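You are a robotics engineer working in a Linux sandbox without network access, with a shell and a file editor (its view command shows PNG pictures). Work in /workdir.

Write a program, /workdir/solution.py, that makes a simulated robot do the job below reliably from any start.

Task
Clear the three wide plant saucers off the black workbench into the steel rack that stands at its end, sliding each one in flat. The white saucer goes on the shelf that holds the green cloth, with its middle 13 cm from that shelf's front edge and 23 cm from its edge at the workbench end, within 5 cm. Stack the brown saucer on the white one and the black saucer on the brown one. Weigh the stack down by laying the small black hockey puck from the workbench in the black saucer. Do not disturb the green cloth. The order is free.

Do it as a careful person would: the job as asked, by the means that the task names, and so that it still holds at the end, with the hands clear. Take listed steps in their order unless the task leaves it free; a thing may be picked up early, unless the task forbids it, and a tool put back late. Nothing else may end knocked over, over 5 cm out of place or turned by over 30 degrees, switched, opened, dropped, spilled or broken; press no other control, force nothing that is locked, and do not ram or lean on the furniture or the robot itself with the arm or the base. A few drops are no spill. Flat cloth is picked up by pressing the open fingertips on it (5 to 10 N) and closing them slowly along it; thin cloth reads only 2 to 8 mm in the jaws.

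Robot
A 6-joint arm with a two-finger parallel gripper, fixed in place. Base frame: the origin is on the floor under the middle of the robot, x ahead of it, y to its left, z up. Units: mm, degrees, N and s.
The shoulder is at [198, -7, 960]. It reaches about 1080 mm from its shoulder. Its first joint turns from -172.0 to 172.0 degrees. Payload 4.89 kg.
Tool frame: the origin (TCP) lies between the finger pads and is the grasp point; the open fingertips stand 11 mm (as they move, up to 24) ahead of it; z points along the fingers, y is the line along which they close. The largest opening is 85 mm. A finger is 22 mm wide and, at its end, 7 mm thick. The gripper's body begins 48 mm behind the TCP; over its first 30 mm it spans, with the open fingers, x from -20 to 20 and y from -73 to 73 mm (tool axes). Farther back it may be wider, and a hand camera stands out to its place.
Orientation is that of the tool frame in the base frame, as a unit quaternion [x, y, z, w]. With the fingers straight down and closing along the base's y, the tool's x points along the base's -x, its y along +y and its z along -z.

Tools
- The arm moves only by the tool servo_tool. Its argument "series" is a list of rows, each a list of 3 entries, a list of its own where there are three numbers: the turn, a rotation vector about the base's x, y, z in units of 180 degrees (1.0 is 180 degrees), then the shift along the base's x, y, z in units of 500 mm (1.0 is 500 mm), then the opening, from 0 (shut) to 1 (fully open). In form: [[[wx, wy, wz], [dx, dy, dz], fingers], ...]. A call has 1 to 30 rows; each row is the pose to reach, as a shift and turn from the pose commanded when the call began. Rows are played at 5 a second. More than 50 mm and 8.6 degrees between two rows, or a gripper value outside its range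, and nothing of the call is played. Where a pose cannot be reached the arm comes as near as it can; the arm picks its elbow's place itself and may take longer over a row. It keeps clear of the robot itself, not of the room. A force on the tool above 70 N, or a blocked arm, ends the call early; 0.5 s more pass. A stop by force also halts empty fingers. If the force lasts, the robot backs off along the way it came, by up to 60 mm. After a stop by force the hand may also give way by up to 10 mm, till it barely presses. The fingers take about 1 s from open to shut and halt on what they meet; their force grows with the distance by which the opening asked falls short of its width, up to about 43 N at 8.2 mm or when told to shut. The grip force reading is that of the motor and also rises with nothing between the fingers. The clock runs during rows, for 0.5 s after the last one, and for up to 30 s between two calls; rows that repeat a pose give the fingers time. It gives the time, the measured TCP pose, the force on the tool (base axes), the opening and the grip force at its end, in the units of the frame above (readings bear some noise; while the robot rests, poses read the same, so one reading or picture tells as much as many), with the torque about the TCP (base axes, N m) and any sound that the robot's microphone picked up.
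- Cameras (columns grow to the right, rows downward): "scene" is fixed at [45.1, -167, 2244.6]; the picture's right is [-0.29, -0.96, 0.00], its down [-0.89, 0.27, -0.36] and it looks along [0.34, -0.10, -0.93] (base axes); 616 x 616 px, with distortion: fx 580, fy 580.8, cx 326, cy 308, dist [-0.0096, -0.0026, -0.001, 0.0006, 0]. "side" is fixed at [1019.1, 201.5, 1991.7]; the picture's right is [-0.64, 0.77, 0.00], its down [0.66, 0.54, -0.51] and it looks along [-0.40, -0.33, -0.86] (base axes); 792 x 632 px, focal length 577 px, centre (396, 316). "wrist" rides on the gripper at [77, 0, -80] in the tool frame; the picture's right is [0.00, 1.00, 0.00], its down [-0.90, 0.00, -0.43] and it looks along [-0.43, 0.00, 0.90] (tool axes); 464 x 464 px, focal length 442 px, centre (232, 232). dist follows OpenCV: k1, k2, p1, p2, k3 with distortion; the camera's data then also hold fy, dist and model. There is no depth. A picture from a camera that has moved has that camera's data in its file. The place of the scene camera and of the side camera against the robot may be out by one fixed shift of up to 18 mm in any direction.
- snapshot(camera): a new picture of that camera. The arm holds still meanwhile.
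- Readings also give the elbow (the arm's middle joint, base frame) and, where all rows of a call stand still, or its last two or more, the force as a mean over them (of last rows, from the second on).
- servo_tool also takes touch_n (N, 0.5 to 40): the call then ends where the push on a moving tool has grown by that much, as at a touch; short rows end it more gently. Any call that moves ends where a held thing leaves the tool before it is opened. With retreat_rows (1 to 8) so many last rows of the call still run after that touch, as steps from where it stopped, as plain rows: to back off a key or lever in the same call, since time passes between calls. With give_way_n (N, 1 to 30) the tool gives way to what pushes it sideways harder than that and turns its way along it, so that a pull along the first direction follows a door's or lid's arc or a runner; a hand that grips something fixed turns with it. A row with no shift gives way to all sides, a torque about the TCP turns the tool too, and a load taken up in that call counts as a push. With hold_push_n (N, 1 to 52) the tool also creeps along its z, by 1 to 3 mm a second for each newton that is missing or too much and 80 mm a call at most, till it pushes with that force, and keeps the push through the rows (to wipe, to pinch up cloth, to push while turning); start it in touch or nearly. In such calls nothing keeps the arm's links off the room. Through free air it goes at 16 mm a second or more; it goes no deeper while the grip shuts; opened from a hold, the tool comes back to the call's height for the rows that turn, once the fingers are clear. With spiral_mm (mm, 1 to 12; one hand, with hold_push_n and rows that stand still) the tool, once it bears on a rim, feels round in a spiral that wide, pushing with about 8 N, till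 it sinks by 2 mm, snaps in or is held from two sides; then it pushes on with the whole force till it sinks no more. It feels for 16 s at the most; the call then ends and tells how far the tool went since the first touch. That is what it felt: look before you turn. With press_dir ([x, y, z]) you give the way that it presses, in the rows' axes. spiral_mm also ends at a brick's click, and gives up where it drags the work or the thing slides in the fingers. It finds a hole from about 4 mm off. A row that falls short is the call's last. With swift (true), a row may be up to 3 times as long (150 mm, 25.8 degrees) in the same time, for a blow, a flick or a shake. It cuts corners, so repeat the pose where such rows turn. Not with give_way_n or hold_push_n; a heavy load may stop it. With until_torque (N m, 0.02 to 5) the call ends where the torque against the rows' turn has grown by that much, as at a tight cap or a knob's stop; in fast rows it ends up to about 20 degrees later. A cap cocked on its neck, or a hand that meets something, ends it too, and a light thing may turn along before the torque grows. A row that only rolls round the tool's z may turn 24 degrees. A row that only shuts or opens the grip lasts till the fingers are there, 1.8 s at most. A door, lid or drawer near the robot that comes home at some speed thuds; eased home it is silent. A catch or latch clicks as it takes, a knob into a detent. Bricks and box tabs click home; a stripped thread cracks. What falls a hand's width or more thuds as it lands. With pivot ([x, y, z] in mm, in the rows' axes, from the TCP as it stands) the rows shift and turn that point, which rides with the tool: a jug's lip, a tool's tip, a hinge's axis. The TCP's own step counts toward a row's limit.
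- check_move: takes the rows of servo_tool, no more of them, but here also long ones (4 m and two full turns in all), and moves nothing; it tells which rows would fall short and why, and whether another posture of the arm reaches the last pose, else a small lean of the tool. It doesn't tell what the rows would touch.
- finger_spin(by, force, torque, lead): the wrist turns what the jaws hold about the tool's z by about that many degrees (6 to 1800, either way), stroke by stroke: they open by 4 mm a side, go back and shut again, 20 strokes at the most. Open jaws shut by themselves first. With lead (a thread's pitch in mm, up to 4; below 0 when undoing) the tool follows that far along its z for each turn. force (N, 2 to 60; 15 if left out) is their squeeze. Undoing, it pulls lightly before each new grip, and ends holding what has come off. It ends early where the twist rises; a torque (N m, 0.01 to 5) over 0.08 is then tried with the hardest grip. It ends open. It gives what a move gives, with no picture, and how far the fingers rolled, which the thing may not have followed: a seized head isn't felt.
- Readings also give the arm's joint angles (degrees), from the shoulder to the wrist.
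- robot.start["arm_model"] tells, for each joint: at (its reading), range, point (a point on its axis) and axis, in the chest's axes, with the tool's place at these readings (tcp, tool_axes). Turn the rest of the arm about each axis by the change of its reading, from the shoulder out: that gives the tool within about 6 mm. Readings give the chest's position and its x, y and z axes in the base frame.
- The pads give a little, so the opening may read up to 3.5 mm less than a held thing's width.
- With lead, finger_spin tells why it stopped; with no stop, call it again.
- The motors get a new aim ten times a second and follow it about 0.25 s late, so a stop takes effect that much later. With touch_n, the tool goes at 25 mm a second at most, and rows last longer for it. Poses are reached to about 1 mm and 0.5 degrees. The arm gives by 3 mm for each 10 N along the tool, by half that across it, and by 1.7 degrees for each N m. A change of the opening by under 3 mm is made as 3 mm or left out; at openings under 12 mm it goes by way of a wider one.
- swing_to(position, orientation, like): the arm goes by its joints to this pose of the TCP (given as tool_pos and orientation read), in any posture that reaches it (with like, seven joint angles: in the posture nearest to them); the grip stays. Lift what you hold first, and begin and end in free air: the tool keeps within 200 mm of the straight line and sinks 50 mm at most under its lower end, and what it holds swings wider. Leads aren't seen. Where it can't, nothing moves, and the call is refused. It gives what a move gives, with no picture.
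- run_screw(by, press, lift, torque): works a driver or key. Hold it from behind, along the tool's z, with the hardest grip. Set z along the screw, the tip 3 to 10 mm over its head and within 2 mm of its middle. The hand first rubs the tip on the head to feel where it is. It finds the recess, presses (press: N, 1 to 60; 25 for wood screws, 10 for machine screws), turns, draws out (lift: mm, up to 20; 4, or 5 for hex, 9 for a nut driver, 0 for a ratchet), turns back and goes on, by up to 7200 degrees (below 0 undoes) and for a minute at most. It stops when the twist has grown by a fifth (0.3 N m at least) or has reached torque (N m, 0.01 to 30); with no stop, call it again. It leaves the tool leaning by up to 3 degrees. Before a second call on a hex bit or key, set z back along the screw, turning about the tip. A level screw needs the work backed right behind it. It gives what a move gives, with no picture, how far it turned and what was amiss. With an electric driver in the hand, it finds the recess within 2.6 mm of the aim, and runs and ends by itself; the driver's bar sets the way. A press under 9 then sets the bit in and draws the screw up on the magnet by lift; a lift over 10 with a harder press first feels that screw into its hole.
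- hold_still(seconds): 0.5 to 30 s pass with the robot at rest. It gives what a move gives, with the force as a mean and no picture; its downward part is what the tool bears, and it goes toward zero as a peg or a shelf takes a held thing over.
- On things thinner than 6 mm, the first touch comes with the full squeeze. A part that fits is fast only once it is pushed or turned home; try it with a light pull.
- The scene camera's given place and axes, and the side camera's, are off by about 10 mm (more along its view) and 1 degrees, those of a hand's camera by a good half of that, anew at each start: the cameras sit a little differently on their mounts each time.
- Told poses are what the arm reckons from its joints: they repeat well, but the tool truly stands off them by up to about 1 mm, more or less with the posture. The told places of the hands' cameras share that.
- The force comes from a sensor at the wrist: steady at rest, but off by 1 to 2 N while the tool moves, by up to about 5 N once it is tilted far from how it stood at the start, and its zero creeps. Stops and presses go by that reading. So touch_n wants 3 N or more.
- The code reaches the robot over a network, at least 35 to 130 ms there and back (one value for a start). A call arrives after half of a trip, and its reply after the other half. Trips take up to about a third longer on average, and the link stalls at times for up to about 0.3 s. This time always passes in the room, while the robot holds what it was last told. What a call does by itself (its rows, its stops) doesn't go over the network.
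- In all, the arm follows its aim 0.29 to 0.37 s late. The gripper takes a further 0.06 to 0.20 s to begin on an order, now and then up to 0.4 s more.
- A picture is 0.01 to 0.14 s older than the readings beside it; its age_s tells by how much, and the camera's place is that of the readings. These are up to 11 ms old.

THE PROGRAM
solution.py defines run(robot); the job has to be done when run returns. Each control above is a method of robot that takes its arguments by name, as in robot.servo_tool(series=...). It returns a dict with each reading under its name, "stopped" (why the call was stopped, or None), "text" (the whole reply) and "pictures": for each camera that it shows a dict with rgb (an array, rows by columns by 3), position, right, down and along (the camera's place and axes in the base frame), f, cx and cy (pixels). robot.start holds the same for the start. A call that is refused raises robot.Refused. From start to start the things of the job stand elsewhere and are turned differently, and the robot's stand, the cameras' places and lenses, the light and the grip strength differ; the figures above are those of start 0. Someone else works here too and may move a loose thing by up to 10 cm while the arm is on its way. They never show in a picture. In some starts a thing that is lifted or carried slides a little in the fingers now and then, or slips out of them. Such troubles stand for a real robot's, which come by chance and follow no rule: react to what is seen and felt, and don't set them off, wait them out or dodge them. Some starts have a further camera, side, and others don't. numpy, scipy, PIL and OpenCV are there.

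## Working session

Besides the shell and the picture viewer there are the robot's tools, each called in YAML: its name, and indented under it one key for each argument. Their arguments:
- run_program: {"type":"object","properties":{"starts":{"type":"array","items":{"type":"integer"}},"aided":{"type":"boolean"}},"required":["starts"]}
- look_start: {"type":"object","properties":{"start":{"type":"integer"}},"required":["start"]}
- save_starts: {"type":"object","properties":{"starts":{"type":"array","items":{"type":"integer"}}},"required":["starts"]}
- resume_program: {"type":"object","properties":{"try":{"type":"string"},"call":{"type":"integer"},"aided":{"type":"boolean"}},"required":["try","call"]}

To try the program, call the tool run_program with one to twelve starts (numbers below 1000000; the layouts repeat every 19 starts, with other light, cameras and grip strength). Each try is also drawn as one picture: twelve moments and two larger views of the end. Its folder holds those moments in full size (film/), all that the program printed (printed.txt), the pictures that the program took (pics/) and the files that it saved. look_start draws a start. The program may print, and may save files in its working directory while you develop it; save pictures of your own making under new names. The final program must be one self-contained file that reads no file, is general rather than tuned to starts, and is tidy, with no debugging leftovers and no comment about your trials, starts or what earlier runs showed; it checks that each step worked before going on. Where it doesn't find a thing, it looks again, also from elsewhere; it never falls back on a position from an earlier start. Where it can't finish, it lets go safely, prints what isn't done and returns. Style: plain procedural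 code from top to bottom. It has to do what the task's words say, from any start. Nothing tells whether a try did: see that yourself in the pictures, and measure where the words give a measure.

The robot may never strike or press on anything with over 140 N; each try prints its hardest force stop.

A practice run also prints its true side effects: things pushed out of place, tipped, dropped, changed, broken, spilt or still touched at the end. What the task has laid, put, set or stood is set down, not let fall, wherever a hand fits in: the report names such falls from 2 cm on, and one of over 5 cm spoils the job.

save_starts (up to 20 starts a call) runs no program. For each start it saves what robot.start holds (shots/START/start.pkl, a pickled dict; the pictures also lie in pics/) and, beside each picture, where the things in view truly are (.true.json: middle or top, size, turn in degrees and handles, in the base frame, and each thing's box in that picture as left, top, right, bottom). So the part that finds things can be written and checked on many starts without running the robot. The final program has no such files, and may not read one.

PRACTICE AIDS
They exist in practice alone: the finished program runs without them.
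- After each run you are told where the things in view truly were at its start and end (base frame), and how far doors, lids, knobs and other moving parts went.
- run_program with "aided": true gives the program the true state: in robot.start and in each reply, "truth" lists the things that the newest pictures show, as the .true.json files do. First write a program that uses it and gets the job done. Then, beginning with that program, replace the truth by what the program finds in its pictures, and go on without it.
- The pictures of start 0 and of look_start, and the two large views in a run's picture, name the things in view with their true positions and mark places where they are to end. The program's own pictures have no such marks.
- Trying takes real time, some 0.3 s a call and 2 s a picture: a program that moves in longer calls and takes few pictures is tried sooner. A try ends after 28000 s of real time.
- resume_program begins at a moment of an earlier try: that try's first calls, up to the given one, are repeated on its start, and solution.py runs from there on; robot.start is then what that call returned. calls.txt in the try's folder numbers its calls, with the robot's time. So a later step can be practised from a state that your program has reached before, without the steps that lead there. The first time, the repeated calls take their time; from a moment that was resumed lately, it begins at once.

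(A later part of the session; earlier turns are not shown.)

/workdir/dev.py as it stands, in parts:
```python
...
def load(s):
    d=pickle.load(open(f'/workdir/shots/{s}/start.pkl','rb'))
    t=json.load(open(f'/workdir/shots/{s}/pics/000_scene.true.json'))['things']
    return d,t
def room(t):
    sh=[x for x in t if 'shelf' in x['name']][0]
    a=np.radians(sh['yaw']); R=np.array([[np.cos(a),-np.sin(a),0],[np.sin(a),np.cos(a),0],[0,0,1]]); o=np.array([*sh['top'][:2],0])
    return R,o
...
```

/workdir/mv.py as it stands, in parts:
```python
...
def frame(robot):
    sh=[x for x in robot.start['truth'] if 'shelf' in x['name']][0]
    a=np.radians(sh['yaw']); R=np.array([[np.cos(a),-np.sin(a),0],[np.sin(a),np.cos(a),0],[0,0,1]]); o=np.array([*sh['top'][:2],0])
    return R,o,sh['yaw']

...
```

run_program:
  starts: [8]
  aided: true

```text
start 8: the program ran to its end; ended at 178 s after 86 calls; force stops 0; side effects: none; picture: runs/005_start8/film.png
truly, at the start (base frame, mm): plant saucer middle [382.0, -467.0, 891.0], turned 45.0 degrees; car care rack third shelf top [191.0, -983.0, 980.0], turned -135.0 degrees; plant saucer middle [583.0, -265.0, 891.0], turned 45.0 degrees; plant saucer middle [771.0, -49.0, 891.0], turned 45.0 degrees; hockey puck middle [654.0, -549.0, 893.0], turned 123.0 degrees; glass cloth middle [85.0, -1071.0, 983.0], its own corners [[81.0, -1206.0, 983.0], [216.0, -1079.0, 984.0], [90.0, -943.0, 983.0], [-46.0, -1070.0, 983.0]], 100% lying open; rack bolts drawer middle [842.0, -530.0, 1240.0], slid to 0.0 (shut 0.0, open 105.0)
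truly, at the end (base frame, mm): plant saucer middle [382.0, -467.0, 891.0], turned 45.0 degrees; car care rack third shelf top [191.0, -983.0, 980.0], turned -135.0 degrees; plant saucer middle [567.0, -250.0, 891.0], turned 44.0 degrees; plant saucer middle [772.0, -49.0, 891.0], turned 45.0 degrees; hockey puck middle [654.0, -549.0, 893.0], turned 123.0 degrees; glass cloth middle [85.0, -1071.0, 983.0], its own corners [[81.0, -1206.0, 983.0], [216.0, -1079.0, 984.0], [90.0, -943.0, 983.0], [-46.0, -1070.0, 983.0]], 100% lying open; inflator hose middle [915.0, -328.0, 886.0]; inflator switch middle [953.0, -310.0, 989.0], turned to -0.0 degrees (shut 0.0, open 50.0); glove dryer switch middle [434.0, -611.0, 916.0], turned to -0.0 degrees (shut 0.0, open 50.0); glove dryer middle [549.0, -648.0, 917.0], turned -135.0 degrees; air chuck middle [962.0, -142.0, 895.0], turned 44.0 degrees; tire inflator middle [988.0, -281.0, 930.0], turned -135.0 degrees
truly, parts that move: rack bolts drawer slides from 0 (shut) to 105 (open) mm: 0 at the start, 0 to 0 on the way, 0 at the end; inflator switch turns from 0 (shut) to 50 (open) degrees: -0 at the start, -0 to -0 on the way, -0 at the end; battery charger switch turns from 0 (shut) to 50 (open) degrees: -0 at the start, -0 to -0 on the way, -0 at the end; glove dryer switch turns from 0 (shut) to 50 (open) degrees: -0 at the start, -0 to -0 on the way, -0 at the end; axle nuts drawer slides from 0 (shut) to 105 (open) mm: 0 at the start, 0 to 0 on the way, 0 at the end; tube patches drawer slides from 0 (shut) to 105 (open) mm: 0 at the start, 0 to 0 on the way, 0 at the end
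: 0, 'foot_top_z': [880.0, 980.0]}], 'pictures': {}}
{'stopped': None, 'text': 'would fall short: row 2, 3 (row 2: joint 3, 4 at its end (1 is at the shoulder); short by 270.0 mm and 0.0 degrees; no clear posture reaches the last pose from here)', 'would fall short': 'row 2, 3 (row 2: joint 3, 4 at its end (1 is at the shoulder); short by 270.0 mm and 0.0 degrees; no clear posture reaches the last pose from here)', 'truth': [{'name': 'plant saucer', 'centre': [382.0, -467.0, 891.0], 'size': [280.0, 280.0, 22.0], 'yaw': 45.0, 'tilt': 0, 'foot_top_z': [880.0, 902.0]}, {'name': 'car care rack third shelf', 'top': [191.0, -983.0, 980.0], 'size': [600.0, 380.0], 'yaw': -135.0}, {'name': 'plant saucer', 'centre': [567.0, -250.0, 891.0], 'size': [280.0, 280.0, 22.0], 'yaw': 44.0, 'tilt': 0, 'foot_top_z': [880.0, 902.0]}, {'name': 'plant saucer', 'centre': [772.0, -49.0, 891.0], 'size': [280.0, 280.0, 22.0], 'yaw': 45.0, 'tilt': 0, 'foot_top_z': [880.0, 902.0]}, {'name': 'hockey puck', 'centre': [654.0, -549.0, 893.0], 'size': [73.0, 73.0, 25.0], 'yaw': 123.0, 'tilt': 0, 'foot_top_z': [880.0, 905.0]}, {'name': 'glass cloth', 'centre': [85.0, -1071.0, 983.0], 'corners': [[-46.0, -1070.0, 983.0], [81.0, -1206.0, 983.0], [216.0, -1079.0, 984.0], [90.0, -943.0, 983.0]], 'top_z': 986.0, 'own_corners': [[81.0, -1206.0, 983.0], [216.0, -1079.0, 984.0], [90.0, -943.0, 983.0], [-46.0, -1070.0, 983.0]], 'lies_open': 1.0}, {'name': 'inflator hose', 'centre': [915.0, -328.0, 886.0], 'corners': [[980.0, -160.0, 900.0], [863.0, -437.0, 884.0], [913.0, -460.0, 884.0], [993.0, -170.0, 890.0]], 'top_z': 909.0}, {'name': 'inflator switch', 'centre': [953.0, -310.0, 989.0], 'handles': [[951.0, -308.0, 994.0]], 'moves': 'turns', 'axis': [0.71, 0.71, 0.0], 'pivot': [956.0, -313.0, 980.0], 'now': -0.0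, 'shut_open': [0.0, 50.0]}, {'name': 'glove dryer switch', 'centre': [434.0, -611.0, 916.0], 'handles': [[431.0, -607.0, 914.0]], 'moves': 'turns', 'axis': [0.71, 0.71, 0.0], 'pivot': [440.0, -617.0, 920.0], 'now': -0.0, 'shut_open': [0.0, 50.0]}, {'name': 'glove dryer', 'centre': [549.0, -648.0, 917.0], 'size': [170.0, 200.0, 75.0], 'yaw': -135.0, 'tilt': 0, 'foot_top_z': [880.0, 955.0]}, {'name': 'air chuck', 'centre': [962.0, -142.0, 895.0], 'size': [20.0, 43.0, 30.0], 'yaw': 44.0, 'tilt': 1, 'foot_top_z': [880.0, 911.0]}, {'name': 'tire inflator', 'centre': [988.0, -281.0, 930.0], 'size': [160.0, 100.0, 100.0], 'yaw': -135.0, 'tilt': 0, 'foot_top_z': [880.0, 980.0]}], 'pictures': {}}
```

```bash
cd /workdir; cut -c1-170 runs/005*/printed.txt | head -48
```

```text
edge tcp [-920.2 -366.8  872. ]
depth 2 4.7000000000000455
depth 5 6.2000000000000455
depth 8 11.899999999999977
depth 12 12.899999999999977
depth 16 12.899999999999977
depth 20 12.899999999999977
depth 26 12.899999999999977
depth 32 13.299999999999955
depth 38 14.200000000000045
--- s 12
line err [-0.3  0.  -0.1] F [5.6, 3.7, -0.8] M [0.01, -0.06, -0.99] w 32.0 0.0 66.3 
line err [-0.1  0.2 -0.2] F [5.5, 5.1, -0.8] M [-0.01, -0.03, -1.13] w 32.0 0.0 69.0 
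line err [ 0.   0.  -0.3] F [6.0, 4.9, -0.8] M [0.0, -0.02, -1.16] w 14.0 37.2 70.9 
    [([-500, -230, 891], 0), ([-785, -231, 891], 0), ([-1070, -250, 891], 0)]
line err [ 0.  -0.3  0.3] F [6.2, 4.4, -2.9] M [0.11, 0.07, -1.14] w 13.6 36.8 73.3 
    [([-500, -230, 891], 0), ([-785, -231, 891], 0), ([-1071, -250, 941], 0)]
13.6 [6.08, 4.2, -2.94] [0.12, 0.08, -1.08]
    [([-500, -230, 891], 0), ([-785, -231, 891], 0), ([-1071, -250, 941], 0)]
line err [0.4 0.7 0.2] F [6.2, 4.5, -2.0] M [0.1, 0.08, -1.12] w 13.6 36.8 95.8 
line err [ 0.4 -0.4  0.2] F [6.0, 4.7, -0.3] M [0.05, 0.02, -1.12] w 32.0 0.0 97.3 
line err [-0.5 -0.2  0.2] F [6.3, 4.2, -0.8] M [0.01, -0.03, -1.11] w 32.0 0.0 98.4 
    [([-500, -230, 891], 0), ([-785, -231, 891], 0), ([-1071, -250, 891], 0)]
--- s 22
line err [-0.   0.  -0.3] F [5.3, 5.0, -1.2] M [-0.05, -0.06, -1.12] w 32.0 0.1 99.8 
line err [-0.2  0.3 -0.5] F [5.9, 4.8, -1.3] M [-0.04, -0.08, -1.13] w 32.0 0.1 102.9 
line err [0.2 0.1 0.2] F [5.6, 4.8, -1.5] M [-0.04, -0.22, -1.15] w 17.2 36.8 104.8 
    [([-500, -230, 891], 0), ([-785, -231, 891], 0), ([-1071, -250, 891], 0)]
line err [-0.5  0.3 -0.1] F [5.5, 4.7, -2.9] M [0.08, 0.06, -1.1] w 17.2 36.8 107.1 
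    [([-500, -230, 891], 0), ([-785, -231, 891], 0), ([-1071, -250, 941], 0)]
17.2 [5.86, 4.56, -2.86] [0.07, 0.05, -1.12]
    [([-500, -230, 891], 0), ([-785, -231, 891], 0), ([-1071, -250, 941], 0)]
line err [ 0.7 -0.2  0.7] F [6.1, 4.2, -2.1] M [0.14, 0.1, -1.06] w 17.2 37.1 129.5 
line err [-0.3 -0.4 -0.7] F [6.2, 4.5, -0.9] M [0.0, -0.06, -1.14] w 32.4 0.1 131.0 
line err [-0.2  0.1  0.3] F [5.9, 4.5, -0.9] M [-0.01, -0.05, -1.1] w 32.4 0.1 132.1 
    [([-500, -230, 891], 0), ([-785, -231, 891], 0), ([-1073, -250, 891], 0)]
--- s 32
line err [ 0.4 -0.3 -0.1] F [6.1, 4.1, -1.0] M [-0.01, -0.05, -1.09] w 32.4 0.1 133.5 
line err [ 0.1 -0.  -0.2] F [5.9, 4.7, -1.2] M [-0.04, -0.07, -1.13] w 32.4 0.1 137.0 
line err [-0.1  0.   0.1] F [5.6, 4.6, -1.1] M [-0.19, -0.06, -1.2] w 20.8 36.2 138.8 
    [([-500, -230, 891], 0), ([-785, -231, 891], 0), ([-1073, -250, 891], 0)]
line err [-0.3  0.1 -0.6] F [6.1, 4.6, -3.1] M [0.05, 0.03, -1.13] w 20.8 36.8 141.2 
    [([-500, -230, 891], 0), ([-785, -231, 891], 0), ([-1071, -250, 939], 1)]
20.8 [6.15, 4.49, -2.99] [0.06, 0.04, -1.16]
    [([-500, -230, 891], 0), ([-785, -231, 891], 0), ([-1071, -250, 939], 0)]
line err [0.1 0.  0.6] F [6.3, 4.6, -1.9] M [0.17, 0.12, -1.13] w 20.8 37.1 163.6 
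line err [ 0.2 -0.2  0. ] F [5.8, 4.6, -0.8] M [0.02, -0.04, -1.09] w 32.0 0.1 165.1 
line err [-0.   0.3  0.1] F [6.4, 4.1, -1.2] M [-0.03, -0.09, -1.1] w 32.0 0.1 166.1 
```

```bash
cd /workdir; cut -c1-260 runs/005*/printed.txt | tail -n +49
```

```text
    [([-500, -230, 891], 0), ([-785, -231, 891], 0), ([-1071, -250, 891], 0)]
line err [-0.3  0.4  0.7] F [5.9, 4.6, -1.7] M [-0.08, -0.13, -1.12] w 32.0 0.1 167.7 
line err [0.8 0.7 0.4] F [3.3, 2.2, -0.8] M [-0.23, 0.29, -0.38] w 0.0 28.0 172.3 
line err [-0.1  0.2  5.7] F [3.9, 2.0, -0.1] M [-0.22, 0.33, -0.38] w 0.0 27.9 174.3 stopped in row 7: th
line err [-0.1 -0.3  1.1] F [4.5, 1.4, 1.8] M [-0.27, 0.2, -0.39] w 0.0 26.5 176.4 
    [([-500, -230, 891], 0), ([-784, -252, 891], 0), ([-1071, -250, 891], 0)]
line err [ 0.   0.6 -0.8] F [3.3, 2.1, -1.9] M [-0.31, 0.19, -0.4] w 0.0 28.6 177.8 
    [([-500, -230, 891], 0), ([-784, -252, 891], 0), ([-1071, -250, 891], 0)]
{'stopped': None, 'text': "would fall short: row 2, 3 (row 2: the arm would meet the robot's body; short by 4.0 mm and 0.0 degrees; no clear posture reaches the last pose from here; it does with the tool turned by [9.0, 12.0, 0.0] degrees about the base axes)"
{'stopped': None, 'text': 'every row is in reach', 'every row is in reach': '', 'truth': [{'name': 'plant saucer', 'centre': [382.0, -467.0, 891.0], 'size': [280.0, 280.0, 22.0], 'yaw': 45.0, 'tilt': 0, 'foot_top_z': [880.0, 902.0]}, {'name': 'car care rack th
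{'stopped': None, 'text': 'would fall short: row 2, 3 (row 2: joint 3, 4 at its end (1 is at the shoulder); short by 270.0 mm and 0.0 degrees; no clear posture reaches the last pose from here)', 'would fall short': 'row 2, 3 (row 2: joint 3, 4 at its end (1 is
```

```bash
mkdir -p /workdir/src; cd /workdir; cat > src/1_head.py <<'E'
"""Slide three plant saucers into the rack, stack them and lay the puck on top.

Units are mm, degrees and N. Work is laid out in the rack's frame: its origin
lies on the floor under the shelf's front corner at the workbench end, x runs
along the front edge away from the bench, y to the wall and z up.
"""
import itertools

import cv2
import numpy as np
from scipy.optimize import least_squares
from scipy.sparse import csr_matrix
from scipy.sparse.csgraph import dijkstra
from scipy.spatial import cKDTree
from scipy.spatial.transform import Rotation

UP = np.array([0.0, 0.0, 1.0])

# The things of the job.
COLOURS = ("white", "brown", "black")
GOAL = np.array([230.0, 130.0])
RIM, THICK = 140.0, 22.0
PUCK_RADIUS, PUCK_THICK = 36.5, 25.0

# The furniture, and the boxes (low corner, high corner) that the arm keeps out of.
BENCH_TOP, SHELF_TOP = 880.0, 980.0
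BENCH_FRONT = -135.0
KEEP_OUT = np.array([
    [[-1800, BENCH_FRONT, 0], [-60, 450, BENCH_TOP]],  # workbench
    [[-1800, -175, 0], [-890, 450, 1100]],             # charger, battery and leads
    [[-805, 222, 0], [-635, 335, 1000]],               # inflator
    [[-830, 160, 0], [-520, 370, 910]],                # its hose
    [[-236, 108, 0], [-62, 450, 957]],                 # glove dryer
    [[-655, 330, 1195], [-150, 450, 1570]],            # drawer cabinet
    [[-1800, 450, 0], [1500, 600, 2500]],              # wall
    [[0, 0, 0], [680, 450, SHELF_TOP]],                # rack, up to the shelf
    [[0, 0, 1310], [680, 450, 2500]],                  # rack, from the next shelf on
    [[0, 0, 0], [42, 42, 2500]],                       # its front post at the bench
    [[0, 378, 0], [42, 450, 2500]],                    # its rear post at the bench
    [[638, 0, 0], [1500, 450, 2500]],                  # its far posts and the next rack
], float)

# The arm: where its first two axes cross, its joint ranges, and its stand as
# upright cylinders (x, y, radius, foot, top) in the base frame.
SHOULDER = np.array([60.0, 0.0, 960.0])
JOINT_LOW = np.array([-167.0, -92.0, 8.0, -63.0, -167.0, -172.0])
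JOINT_HIGH = np.array([167.0, 109.0, 161.0, 270.0, 167.0, 172.0])
STAND = np.array([[5, -72, 215, 0, 800], [-80, -190, 28, 0, 1500], [-65, -190, 135, 1470, 1620]], float)

# The hand.
OPEN = 85.0
TIP = 23.0
CAMERA_PLACE = np.array([77.0, 0.0, -80.0])
CAMERA_VIEW = np.array([-0.43, 0.0, 0.903])

# What is known at the moment: the arm's readings, the rack's frame and the things seen.
now = {}


def heading(degrees):
    return np.array([np.cos(np.radians(degrees)), np.sin(np.radians(degrees)), 0.0])


def bearing(vector):
    return np.degrees(np.arctan2(vector[1], vector[0]))


def at_height(place, height):
    return np.array([place[0], place[1], height], float)


def to_base(points):
    return np.asarray(points) @ now["axes"].T + now["origin"]


def to_rack(points):
    return (np.asarray(points) - now["origin"]) @ now["axes"]


def hand_axes(course, dip, roll):
    """Tool axes for fingers that point along `course`, dipped; roll 0 has the camera on top, 90 on the right."""
    dip, roll = np.radians([dip, roll])
    z = heading(course) * np.cos(dip) - UP * np.sin(dip)
    top = heading(course) * np.sin(dip) + UP * np.cos(dip)
    x = top * np.cos(roll) + np.cross(z, top) * np.sin(roll)
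    return np.column_stack([x, np.cross(z, x), z])

E
cat > src/2_arm.py <<'E'

# ---------------------------------------------------------------- the arm's model

def arm_shape(joints):
    """For rows of joint angles: the TCP, the tool axes and the ends of the links, in the base frame."""
    a = np.radians(np.atleast_2d(joints)).T[:, :, None]
    ahead = np.cos(a[0]) * [1, 0, 0] + np.sin(a[0]) * [0, 1, 0]
    left = np.cross(UP, ahead)
    upper, fore, drop = (ahead * np.sin(t) + UP * np.cos(t)
                         for t in (a[1], a[1] + a[2], a[1] + a[2] - a[3] + np.pi / 2))
    ends = [SHOULDER + 138 * left]
    for link in (425 * upper, -131 * left, 392 * fore, 127 * left, 100 * drop):
        ends.append(ends[-1] + link)
    z = left * np.cos(a[4]) + np.cross(left, drop) * np.sin(a[4])
    x = -drop * np.cos(a[5]) - np.cross(z, drop) * np.sin(a[5])
    return ends[-1] + 242 * z, np.stack([x, np.cross(z, x), z], -1), ends


def joints_for(place, axes):
    """The joint angles for a tool pose in the rack's frame, wrist hanging; None if out of reach or near a singularity."""
    axes = now["axes"] @ axes
    z = axes[:, 2]
    wrist = to_base(place) - 242 * z - SHOULDER
    radius = np.hypot(wrist[0], wrist[1])
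    if radius < 165:
        return None
    first = np.radians(bearing(wrist)) - np.arcsin(134 / radius)
    ahead = heading(np.degrees(first))
    left = np.cross(UP, ahead)
    fifth = -np.arccos(np.clip(z @ left, -1, 1))
    if abs(np.sin(fifth)) < 0.25:
        return None
    drop = np.cross((z - left * np.cos(fifth)) / np.sin(fifth), left)
    out, high = (wrist - 100 * drop) @ ahead, (wrist - 100 * drop)[2]
    bend = (out ** 2 + high ** 2 - 425 ** 2 - 392 ** 2) / (2 * 425 * 392)
    if abs(bend) > 1:
        return None
    elbow = np.arccos(bend)
    second = np.arctan2(out, high) - np.arctan2(392 * np.sin(elbow), 425 + 392 * bend)
    fourth = second + elbow + np.pi / 2 - np.arctan2(drop @ ahead, drop[2])
    sixth = np.arctan2(-axes[:, 0] @ np.cross(z, drop), -axes[:, 0] @ drop)
    joints = (np.degrees([first, second, elbow, fourth, fifth, sixth]) + 180) % 360 - 180
    return joints if np.all((joints > JOINT_LOW) & (joints < JOINT_HIGH)) else None


def hand_balls(opening, fingers):
    """Balls (x, y, z, radius) in the tool frame that cover the hand and what it holds."""
    balls = [[0, 0, z, 44] for z in (-255, -220, -185, -150, -115)] + [[72, 0, -88, 26], [0, 0, -85, 36]]
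    balls += [[0, y, -63, 21] for y in (-52, -26, 26, 52)]
    for side in (-1, 1):
        balls.append([0, side * (27 + 0.3 * opening), -32, 18])
        if fingers:
            balls += [[0, side * (opening / 2 + 4), z, 11] for z in (-10, 14 - opening / 9)]
    if fingers and now["held"] == "puck":
        balls += [[0, 0, 5, 36]]
    elif fingers and now["held"]:
        for radius, count in ((RIM - 9, 40), (95, 16), (50, 8)):
            balls += [[radius * x, 0, RIM + radius * y, 12] for x, y, _ in map(heading, np.arange(count) * 360 / count)]
    return np.array(balls, float)


def ball_chain(start, end, count, radius):
    share = np.linspace(0, 1, count)[None, :, None]
    return start[:, None] * (1 - share) + end[:, None] * share, np.full(count, float(radius))


def join_balls(*groups):
    return np.concatenate([g[0] for g in groups], 1).astype(np.float32), np.concatenate([g[1] for g in groups])


def gap_between(one, other):
    apart = one[0][:, :, None] - other[0][:, None]
    return (np.sqrt(np.einsum("nijk,nijk->nij", apart, apart)) - one[1][:, None] - other[1]).min((1, 2))


def gap_to_cylinders(points, radii, cylinders):
    gap = np.full(len(points), np.inf)
    for x, y, radius, foot, top in cylinders:
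        aside = np.maximum(np.hypot(points[..., 0] - x, points[..., 1] - y) - radius, 0)
        above = np.maximum(np.maximum(foot - points[..., 2], points[..., 2] - top), 0)
        gap = np.minimum(gap, (np.hypot(aside, above) - radii).min(1))
    return gap


def clearance(joints, opening=None, fingers=True):
    """For rows of joint angles: how far the arm, the hand and its load stay from the room and the robot."""
    tcp, axes, ends = arm_shape(joints)
    shoulder, elbow_out, elbow_in, wrist1, wrist2, wrist3 = ends
    balls = hand_balls(now["opening"] if opening is None else opening, fingers)
    hand = tcp[:, None] + balls[:, :3] @ axes.transpose(0, 2, 1), balls[:, 3]
    centre = np.broadcast_to(SHOULDER, tcp.shape)
    trunk = join_balls(ball_chain(centre - 140 * UP, centre + 15 * UP, 4, 62), ball_chain(centre, shoulder, 3, 62))
    upper = join_balls(ball_chain(shoulder, elbow_out, 8, 54), ball_chain(elbow_out, elbow_in, 3, 61))
    fore = ball_chain(elbow_in, wrist1, 9, 45)
    wrist = join_balls(ball_chain(wrist1 - 0.1 * (wrist2 - wrist1), wrist2, 4, 44), ball_chain(wrist2, wrist3, 3, 44))
    gap = np.minimum(gap_between(join_balls(wrist, hand), join_balls(trunk, upper)), gap_between(hand, fore))
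    points, radii = join_balls(upper, fore, wrist, hand)
    gap = np.minimum(gap, gap_to_cylinders(points, radii, STAND)) + 10
    points = to_rack(points).astype(np.float32)
    for low, high in KEEP_OUT.astype(np.float32):
        outside = np.maximum(np.maximum(low - points, points - high), 0)
        gap = np.minimum(gap, (np.sqrt(np.einsum("nik,nik->ni", outside, outside)) - radii).min(1))
    lying = [(x, y, PUCK_RADIUS if name == "puck" else RIM, top - THICK, top)
             for name, (x, y, top) in now["things"].items() if name != now["held"]]
    return np.minimum(gap, gap_to_cylinders(points, radii, lying))


# ---------------------------------------------------------------- finding a way

def joint_steps(start, end, step=1.5):
    return np.linspace(start, end, int(np.abs(end - start).max() / step) + 2)


def leg_cost(start, end, floor):
    """The length of a straight joint move, weighted up where it is tight; infinite below `floor`."""
    gaps = clearance(joint_steps(start, end))
    if gaps.min() < floor:
        return np.inf
    return np.linalg.norm(end - start) * np.mean(1 + (35 / np.maximum(gaps, 3)) ** 3) + 4


def regular(joints):
    """Which rows are in range and far enough from the wrist's and the shoulder's singularity to stop at."""
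    joints = np.atleast_2d(joints)
    out = np.linalg.norm((arm_shape(joints)[2][-1] - SHOULDER)[:, :2], axis=1)
    return (out > 139) & (np.abs(joints[:, 4]) > 12) & np.all((joints > JOINT_LOW) & (joints < JOINT_HIGH), 1)


def keep_level(joints):
    """With a saucer in the hand, set the fourth joint so that it stays flat."""
    if now["held"] in COLOURS:
        joints[..., 3] = joints[..., 1] + joints[..., 2] - 90
        joints[..., 5] = 90
    return joints


def roadmap_route(start, goal, floor, count, rng):
    """The cheapest route over a roadmap of random postures, whose legs are checked as they are needed."""
    spread = np.array([45, 50, 50, 35, 70, 10]) * (1 + count / 10000)
    low = np.maximum(np.minimum(start, goal) - spread, JOINT_LOW)
    high = np.minimum(np.maximum(start, goal) + spread, JOINT_HIGH)
    nodes = keep_level(rng.uniform(low, high, (count, 6)))
    nodes = np.vstack([start, goal, nodes[regular(nodes)]])
    gaps = np.concatenate([clearance(part) for part in np.array_split(nodes, count // 250)])
    gaps[:2] = np.maximum(gaps[:2], 20)
    nodes, gaps = nodes[gaps > floor], gaps[gaps > floor]
    tree = cKDTree(nodes)
    near = tree.query(nodes, min(20, len(nodes)))[1]
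    pairs = {(min(i, j), max(i, j)) for i, row in enumerate(near) for j in row[1:]}
    pairs |= {(min(i, j), max(i, j)) for i in (0, 1) for j in tree.query(nodes[i], min(120, len(nodes)))[1][1:]}
    index = {pair: k for k, pair in enumerate(sorted(pairs))}
    one, other = np.array(list(index)).T
    tight = 1 + (35 / np.maximum(gaps, 3)) ** 3
    costs = np.linalg.norm(nodes[one] - nodes[other], axis=1) * (tight[one] + tight[other]) / 2 + 4
    checked = set()
    for _ in range(400):
        graph = csr_matrix((costs, (one, other)), shape=(len(nodes),) * 2)
        total, before = dijkstra(graph, directed=False, indices=1, return_predecessors=True)
        if not np.isfinite(total[0]):
            return None
        route = [0]
        while route[-1] != 1:
            route.append(before[route[-1]])
        fresh = {index[min(leg), max(leg)] for leg in zip(route, route[1:])} - checked
        if not fresh:
            return list(nodes[route])
        for k in fresh:
            costs[k] = leg_cost(nodes[one[k]], nodes[other[k]], floor)
        checked |= fresh
    return None


def ease_route(route, floor, rng):
    """Drop and shift the stops of a route while that makes it shorter or roomier."""
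    costs = [leg_cost(a, b, floor) for a, b in zip(route, route[1:])]
    for turn in range(240):
        if len(route) < 3:
            break
        k = rng.integers(1, len(route) - 1)
        stops = [] if turn % 6 == 0 else [keep_level(route[k] + rng.normal(0, rng.choice([2, 6]), 6))]
        if stops and not regular(stops[0])[0]:
            continue
        piece = [route[k - 1], *stops, route[k + 1]]
        new = [leg_cost(a, b, floor) for a, b in zip(piece, piece[1:])]
        if sum(new) < costs[k - 1] + costs[k]:
            route[k - 1:k + 2], costs[k - 1:k + 1] = piece, new
    return route


def find_route(start, goal, seed):
    """Joint angles to pass through, from start to goal; None if no clear way is found."""
    ends = clearance([start, goal]).min()
    if clearance(joint_steps(start, goal)).min() > min(35, ends - 3):
        return [start, goal]
    rng = np.random.default_rng(seed)
    floor = min(12, ends - 3)
    for count in (2500, 8000, 20000):
        route = roadmap_route(start, goal, floor, count, rng)
        if route:
            return ease_route(route, floor, rng)
    return None

E
cat > tp.py <<'E'
import time,sys
exec(open('src/1_head.py').read()+open('src/2_arm.py').read())
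from dev import load,room
np.set_printoptions(precision=0,suppress=True,linewidth=200)
def setup(s):
    d,t=load(s);R,o=room(t); now.update(axes=R,origin=o+R@[-340,-210,0],held=None,opening=85,things={'white':(-160,-20,902),'brown':(-445,-20,902),'black':(-730,-40,902)})
    return d
if __name__=='__main__':
  for s in [0,1,2,3,7,8,11,16]:
    d=setup(s); q=np.delete(d['joint angles'],2); print(s,to_rack(SHOULDER),clearance(q))
    for nm,c,z in [('white',(-160,-45),893),('brown',(-445,-25),893),('black',(-730,-40),893),('goal',(205,95),993)]:
        out=[]
        for h in range(40,121,10):
            T=hand_axes(h,0,90); qs=[joints_for(at_height(c,z+dz)-heading(h)*r,T) for r,dz in ((138,0),(195,0),(138,40))]
            out.append('  -  ' if any(q is None for q in qs) else '%d:%d'%(h,clearance(qs,30,False).min()))
        print('   ',nm,*out)
    now['held']='white'; now['opening']=18
    h0=50 if s in(0,11) else 60
    a=joints_for(at_height((-160,-45),935)-heading(h0)*138,hand_axes(h0,0,90)); b=joints_for(at_height((205,95),1028)-heading(58)*138,hand_axes(58,0,90))
    t=time.time(); r=find_route(a,b,0)
    print('  route',time.time()-t,None if r is None else [(q.round().astype(int).tolist(),int(to_rack(arm_shape(q)[0])[0,2]),int(clearance(joint_steps(p,q)).min())) for p,q in zip(r,r[1:])])
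E
python3 tp.py; python3 - <<'E'
import sys; sys.path.insert(0,'/workdir')
from dev import *
np.set_printoptions(precision=0,suppress=True)
A=np.zeros((3,3));b=np.zeros(3)
for s,n,u,v in [(3,'side',745,228),(10,'side',752,217),(4,'side',770,130)][:2]:
    d,t=load(s);c=d['pictures'][n];R,o=room(t)
    r=c['along']+c['right']*(u-c['cx'])/c['f']+c['down']*(v-c['cy'])/c['f']
    print([((c['position']+r*(z-c['position'][2])/r[2]-o)@R+[340,210,0]) for z in (600,800,1000)])
E
```

```text
0 [-163. -528.  960.] [27.]
    white   -     -   60:34   -     -     -     -   110:-44   -  
    brown   -     -     -     -   80:16 90:16 100:16   -     -  
    black   -     -     -     -     -   90:12 100:12 110:12 120:12
    goal 40:-3 50:17 60:27 70:-16 80:-35   -     -     -     -  
  route 1.7736926078796387 [([-12, -9, 154, 56, -156, 90], 957, 8), ([-47, -21, 154, 42, -153, 90], 991, 31), ([-86, -15, 134, 30, -125, 90], 1077, 37), ([-97, 3, 128, 41, -70, 90], 1027, 25)]
1 [-128. -578.  960.] [48.]
    white   -     -   60:34 70:35   -     -     -     -     -  
    brown   -     -     -     -   80:16 90:16 100:16 110:16 120:16
    black   -     -     -     -     -   90:12 100:12 110:12 120:12
    goal 40:-3 50:17 60:34 70:46 80:54 90:57   -     -     -  
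  route 1.565241813659668 [([72, -8, 155, 58, -148, 90], 950, 8), ([46, -16, 153, 46, -146, 90], 984, 40), ([22, -13, 142, 39, -133, 90], 1027, 43), ([7, -3, 126, 33, -112, 90], 1069, 49), ([3, 7, 123, 40, -80, 90], 1028, 25)]
2 [-213. -578.  960.] [63.]
    white   -   50:22 60:34   -     -     -     -     -     -  
    brown   -     -     -   70:16 80:16 90:16 100:16   -     -  
    black   -     -     -     -     -   90:12 100:12 110:12 120:12
    goal 40:-3 50:17 60:34 70:5 80:-21   -     -     -     -  
  route 1.8341467380523682 [([-36, -4, 159, 65, -139, 90], 929, 8), ([-76, -16, 149, 43, -132, 90], 1001, 36), ([-96, -3, 126, 33, -101, 90], 1071, 53), ([-96, 12, 118, 39, -71, 90], 1027, 25)]
3 [-170. -560.  960.] [74.]
    white   -   50:22 60:34   -     -     -     -     -     -  
    brown   -     -     -     -   80:16 90:17 100:16   -     -  
    black   -     -     -     -     -   90:12 100:12 110:12 120:11
    goal 40:-3 50:17 60:34 70:46 80:54   -     -     -     -  
  route 1.592081069946289 [([17, -6, 156, 60, -139, 90], 942, 8), ([1, -15, 155, 50, -147, 90], 970, 27), ([-29, -16, 148, 41, -132, 90], 1009, 42), ([-44, -9, 131, 33, -118, 90], 1068, 58), ([-48, 7, 123, 40, -74, 90], 1027, 25)]
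7 [-262. -528.  960.] [-31.]
    white 40:1 50:22   -     -     -     -   100:-44   -     -  
    brown   -     -     -   70:16 80:16 90:16   -     -     -  
    black   -     -     -     -     -   90:12 100:12 110:12 120:12
    goal 40:-3 50:17 60:-1 70:-34 80:-35   -     -     -     -  
[array([ -136., -1391.,   600.]), array([ -287., -1127.,   800.]), array([-438., -864., 1000.])]
[array([ -186., -1403.,   600.]), array([ -303., -1164.,   800.]), array([-421., -925., 1000.])]Traceback (most recent call last):
  File "/workdir/tp.py", line 20, in <module>
    t=time.time(); r=find_route(a,b,0)
                     ~~~~~~~~~~^^^^^^^
  File "<string>", line 279, in find_route
  File "<string>", line 174, in clearance
  File "<string>", line 93, in arm_shape
    ary = asanyarray(ary)
ValueError: setting an array element with a sequence. The requested array has an inhomogeneous shape after 1 dimensions. The detected shape was (2,) + inhomogeneous part.
```

```bash
cd /workdir; python3 - <<'E'
s=open('src/1_head.py').read()
s=s.replace("[-65, -190, 135, 1470, 1620]","[-80, -190, 130, 1500, 1620]").replace("-63.0, -167.0, -172.0","-63.0, -168.0, -172.0").replace("161.0, 270.0, 167.0","162.0, 270.0, 168.0")
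s=s.replace("""    [[-236, 108, 0], [-62, 450, 957]],                 # glove dryer
""","""    [[-236, 125, 0], [-62, 450, 957]],                 # glove dryer
    [[-108, 106, 0], [-82, 125, 935]],                 # its switch
""").replace("""    [[0, 0, 0], [680, 450, SHELF_TOP]], ""","""    [[-1800, -1500, 0], [1500, -1020, 2500]],          # the floor behind the robot
    [[0, 0, 0], [680, 450, SHELF_TOP]], """)
open('src/1_head.py','w').write(s)
s=open('src/2_arm.py').read()
s=s.replace("< 0.25:","< 0.2:").replace("np.abs(joints[:, 4]) > 12","np.abs(joints[:, 4]) > 11")
open('src/2_arm.py','w').write(s)
s=open('tp.py').read()
s=s[:s.index("if __name__")]+'''
if __name__=='__main__':
  for s in [0,1,2,3,7,8,11,16]:
    d=setup(s); q=np.delete(d['joint angles'],2); print(s,to_rack(SHOULDER),clearance(q)); best={}
    for nm,c,z,rs in [('white',(-160,-45),893,175),('goal',(205,95),993,195)]:
        out=[]
        for h in range(39,91,3):
            T=hand_axes(h,0,90); qs=[joints_for(at_height(c,z+dz)-heading(h)*r,T) for r,dz in ((138,0),(rs,0),(rs,45),(138,45))]
            if not any(q is None for q in qs):
                g=clearance(qs,30,False).min(); out.append('%d:%d'%(h,g))
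                if g>best.get(nm,(-99,))[0]: best[nm]=(g,qs[-1])
        print('   ',nm,*out)
    now['held']='white'; now['opening']=18
    if len(best)<2: continue
    t=time.time(); r=find_route(best['white'][1],best['goal'][1],0)
    print('  route',time.time()-t,None if r is None else [(q.round().astype(int).tolist(),int(to_rack(arm_shape(q)[0])[0,2]),int(clearance(joint_steps(p,q)).min())) for p,q in zip(r,r[1:])])
'''
open('tp.py','w').write(s)
E
python3 tp.py
```

```text
0 [-163. -528.  960.] [34.]
    white 48:18 51:24 54:29 57:33 60:34 63:34 66:35
    goal 39:-6 42:0 45:7 48:13 51:19 54:24 57:29 60:27 63:10 66:-2 69:-13 72:-23 75:-34 78:-35 81:-35 84:-35
  route 2.08187198638916 [([-23, -20, 152, 42, -126, 90], 996, 16), ([-25, -47, 141, 4, -136, 90], 1125, 45), ([-47, -50, 136, -4, -139, 90], 1157, 47), ([-83, -36, 133, 7, -121, 90], 1158, 51), ([-94, -8, 126, 28, -96, 90], 1097, 68), ([-96, 2, 127, 39, -72, 90], 1037, 30)]
1 [-128. -578.  960.] [80.]
    white 48:18 51:24 54:29 57:33 60:34 63:34 66:35 69:35 72:35 75:29
    goal 39:-6 42:0 45:7 48:13 51:19 54:24 57:29 60:34 63:38 66:42 69:45 72:48 75:51 78:53 81:54 84:56 87:56 90:57
  route 1.6050400733947754 [([62, -6, 153, 57, -118, 90], 953, 14), ([61, -15, 155, 50, -144, 90], 970, 33), ([42, -14, 153, 48, -145, 90], 978, 39), ([13, -18, 141, 34, -127, 90], 1047, 45), ([-8, -4, 121, 27, -83, 90], 1106, 64), ([-21, 15, 112, 36, -24, 90], 1037, 29)]
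2 [-213. -578.  960.] [83.]
    white 39:-1 42:5 45:12 48:18 51:24 54:29 57:33 60:34 63:34 66:30
    goal 39:-6 42:0 45:7 48:13 51:19 54:24 57:29 60:34 63:31 66:18 69:7 72:-1 75:-11 78:-18 81:-24 84:-28 87:-33 90:-35
  route 1.9388997554779053 [([-41, -25, 149, 35, -118, 90], 1022, 14), ([-52, -50, 142, 1, -123, 90], 1122, 51), ([-83, -36, 139, 13, -120, 90], 1116, 57), ([-95, -5, 121, 26, -100, 90], 1109, 69), ([-98, 11, 117, 38, -67, 90], 1038, 30)]
3 [-170. -560.  960.] [83.]
    white 45:12 48:18 51:24 54:29 57:33 60:34 63:34 66:35 69:25
    goal 39:-6 42:0 45:7 48:13 51:19 54:24 57:29 60:34 63:38 66:42 69:45 72:48 75:51 78:53 81:54 84:56 87:56 90:57
  route 1.86130690574646 [([17, -7, 154, 57, -128, 90], 953, 16), ([15, -14, 155, 51, -148, 90], 968, 39), ([-11, -16, 153, 47, -142, 90], 981, 39), ([-37, -19, 141, 33, -122, 90], 1051, 48), ([-69, 4, 114, 28, -62, 90], 1099, 67), ([-70, 17, 108, 36, -20, 90], 1038, 29)]
7 [-262. -528.  960.] [-2.]
    white 39:-1 42:5 45:12 48:18 51:24 54:29
    goal 39:-6 42:0 45:7 48:13 51:19 54:24 57:12 60:-1 63:-13 66:-24 69:-33 72:-35 75:-35 78:-35 81:-35 84:-35
  route 1.6036877632141113 [([-39, -13, 156, 54, -137, 90], 959, 15), ([-50, -20, 153, 43, -147, 90], 990, 33), ([-80, -18, 149, 41, -131, 90], 1006, 39), ([-96, -7, 134, 36, -117, 90], 1048, 59), ([-102, 9, 119, 38, -69, 90], 1038, 30)]
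8 [-262. -578.  960.] [83.]
    white 39:-1 42:5 45:12 48:18 51:24 54:29 57:33 60:34
    goal 39:-6 42:0 45:7 48:13 51:19 54:24 57:29 60:27 63:16 66:5 69:-4 72:-12 75:-20 78:-26 81:-31 84:-35 87:-35 90:-36
  route 1.8223772048950195 [([-47, -11, 155, 54, -126, 90], 959, 15), ([-60, -15, 151, 46, -141, 90], 989, 35), ([-89, -4, 130, 36, -123, 90], 1052, 49), ([-96, 9, 115, 34, -95, 90], 1059, 64), ([-99, 14, 112, 37, -69, 90], 1038, 30)]
11 [ -62. -427.  960.] [83.]
    white 72:24 75:30
    goal 39:-6 42:0 45:7 48:13 51:19 54:0
  route 2.3370885848999023 [([7, -9, 156, 57, -137, 90], 949, 16), ([-23, -64, 107, -46, -112, 90], 1332, 35), ([-64, -58, 104, -44, -120, 90], 1357, 37), ([-92, -46, 125, -11, -122, 90], 1231, 34), ([-88, -19, 144, 35, -86, 90], 1038, 27)]
16 [-220. -560.  960.] [83.]
    white 39:-1 42:5 45:12 48:18 51:24 54:29 57:33 60:34 63:33
    goal 39:-6 42:0 45:7 48:13 51:19 54:24 57:29 60:34 63:38 66:42 69:45 72:48 75:51 78:53 81:54 84:56 87:56
  route 1.5862407684326172 [([10, -6, 158, 62, -141, 90], 937, 15), ([-11, -15, 153, 49, -143, 90], 977, 38), ([-37, -17, 142, 35, -123, 90], 1041, 46), ([-63, -1, 120, 29, -88, 90], 1095, 67), ([-72, 20, 104, 34, -21, 90], 1037, 30)]
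```

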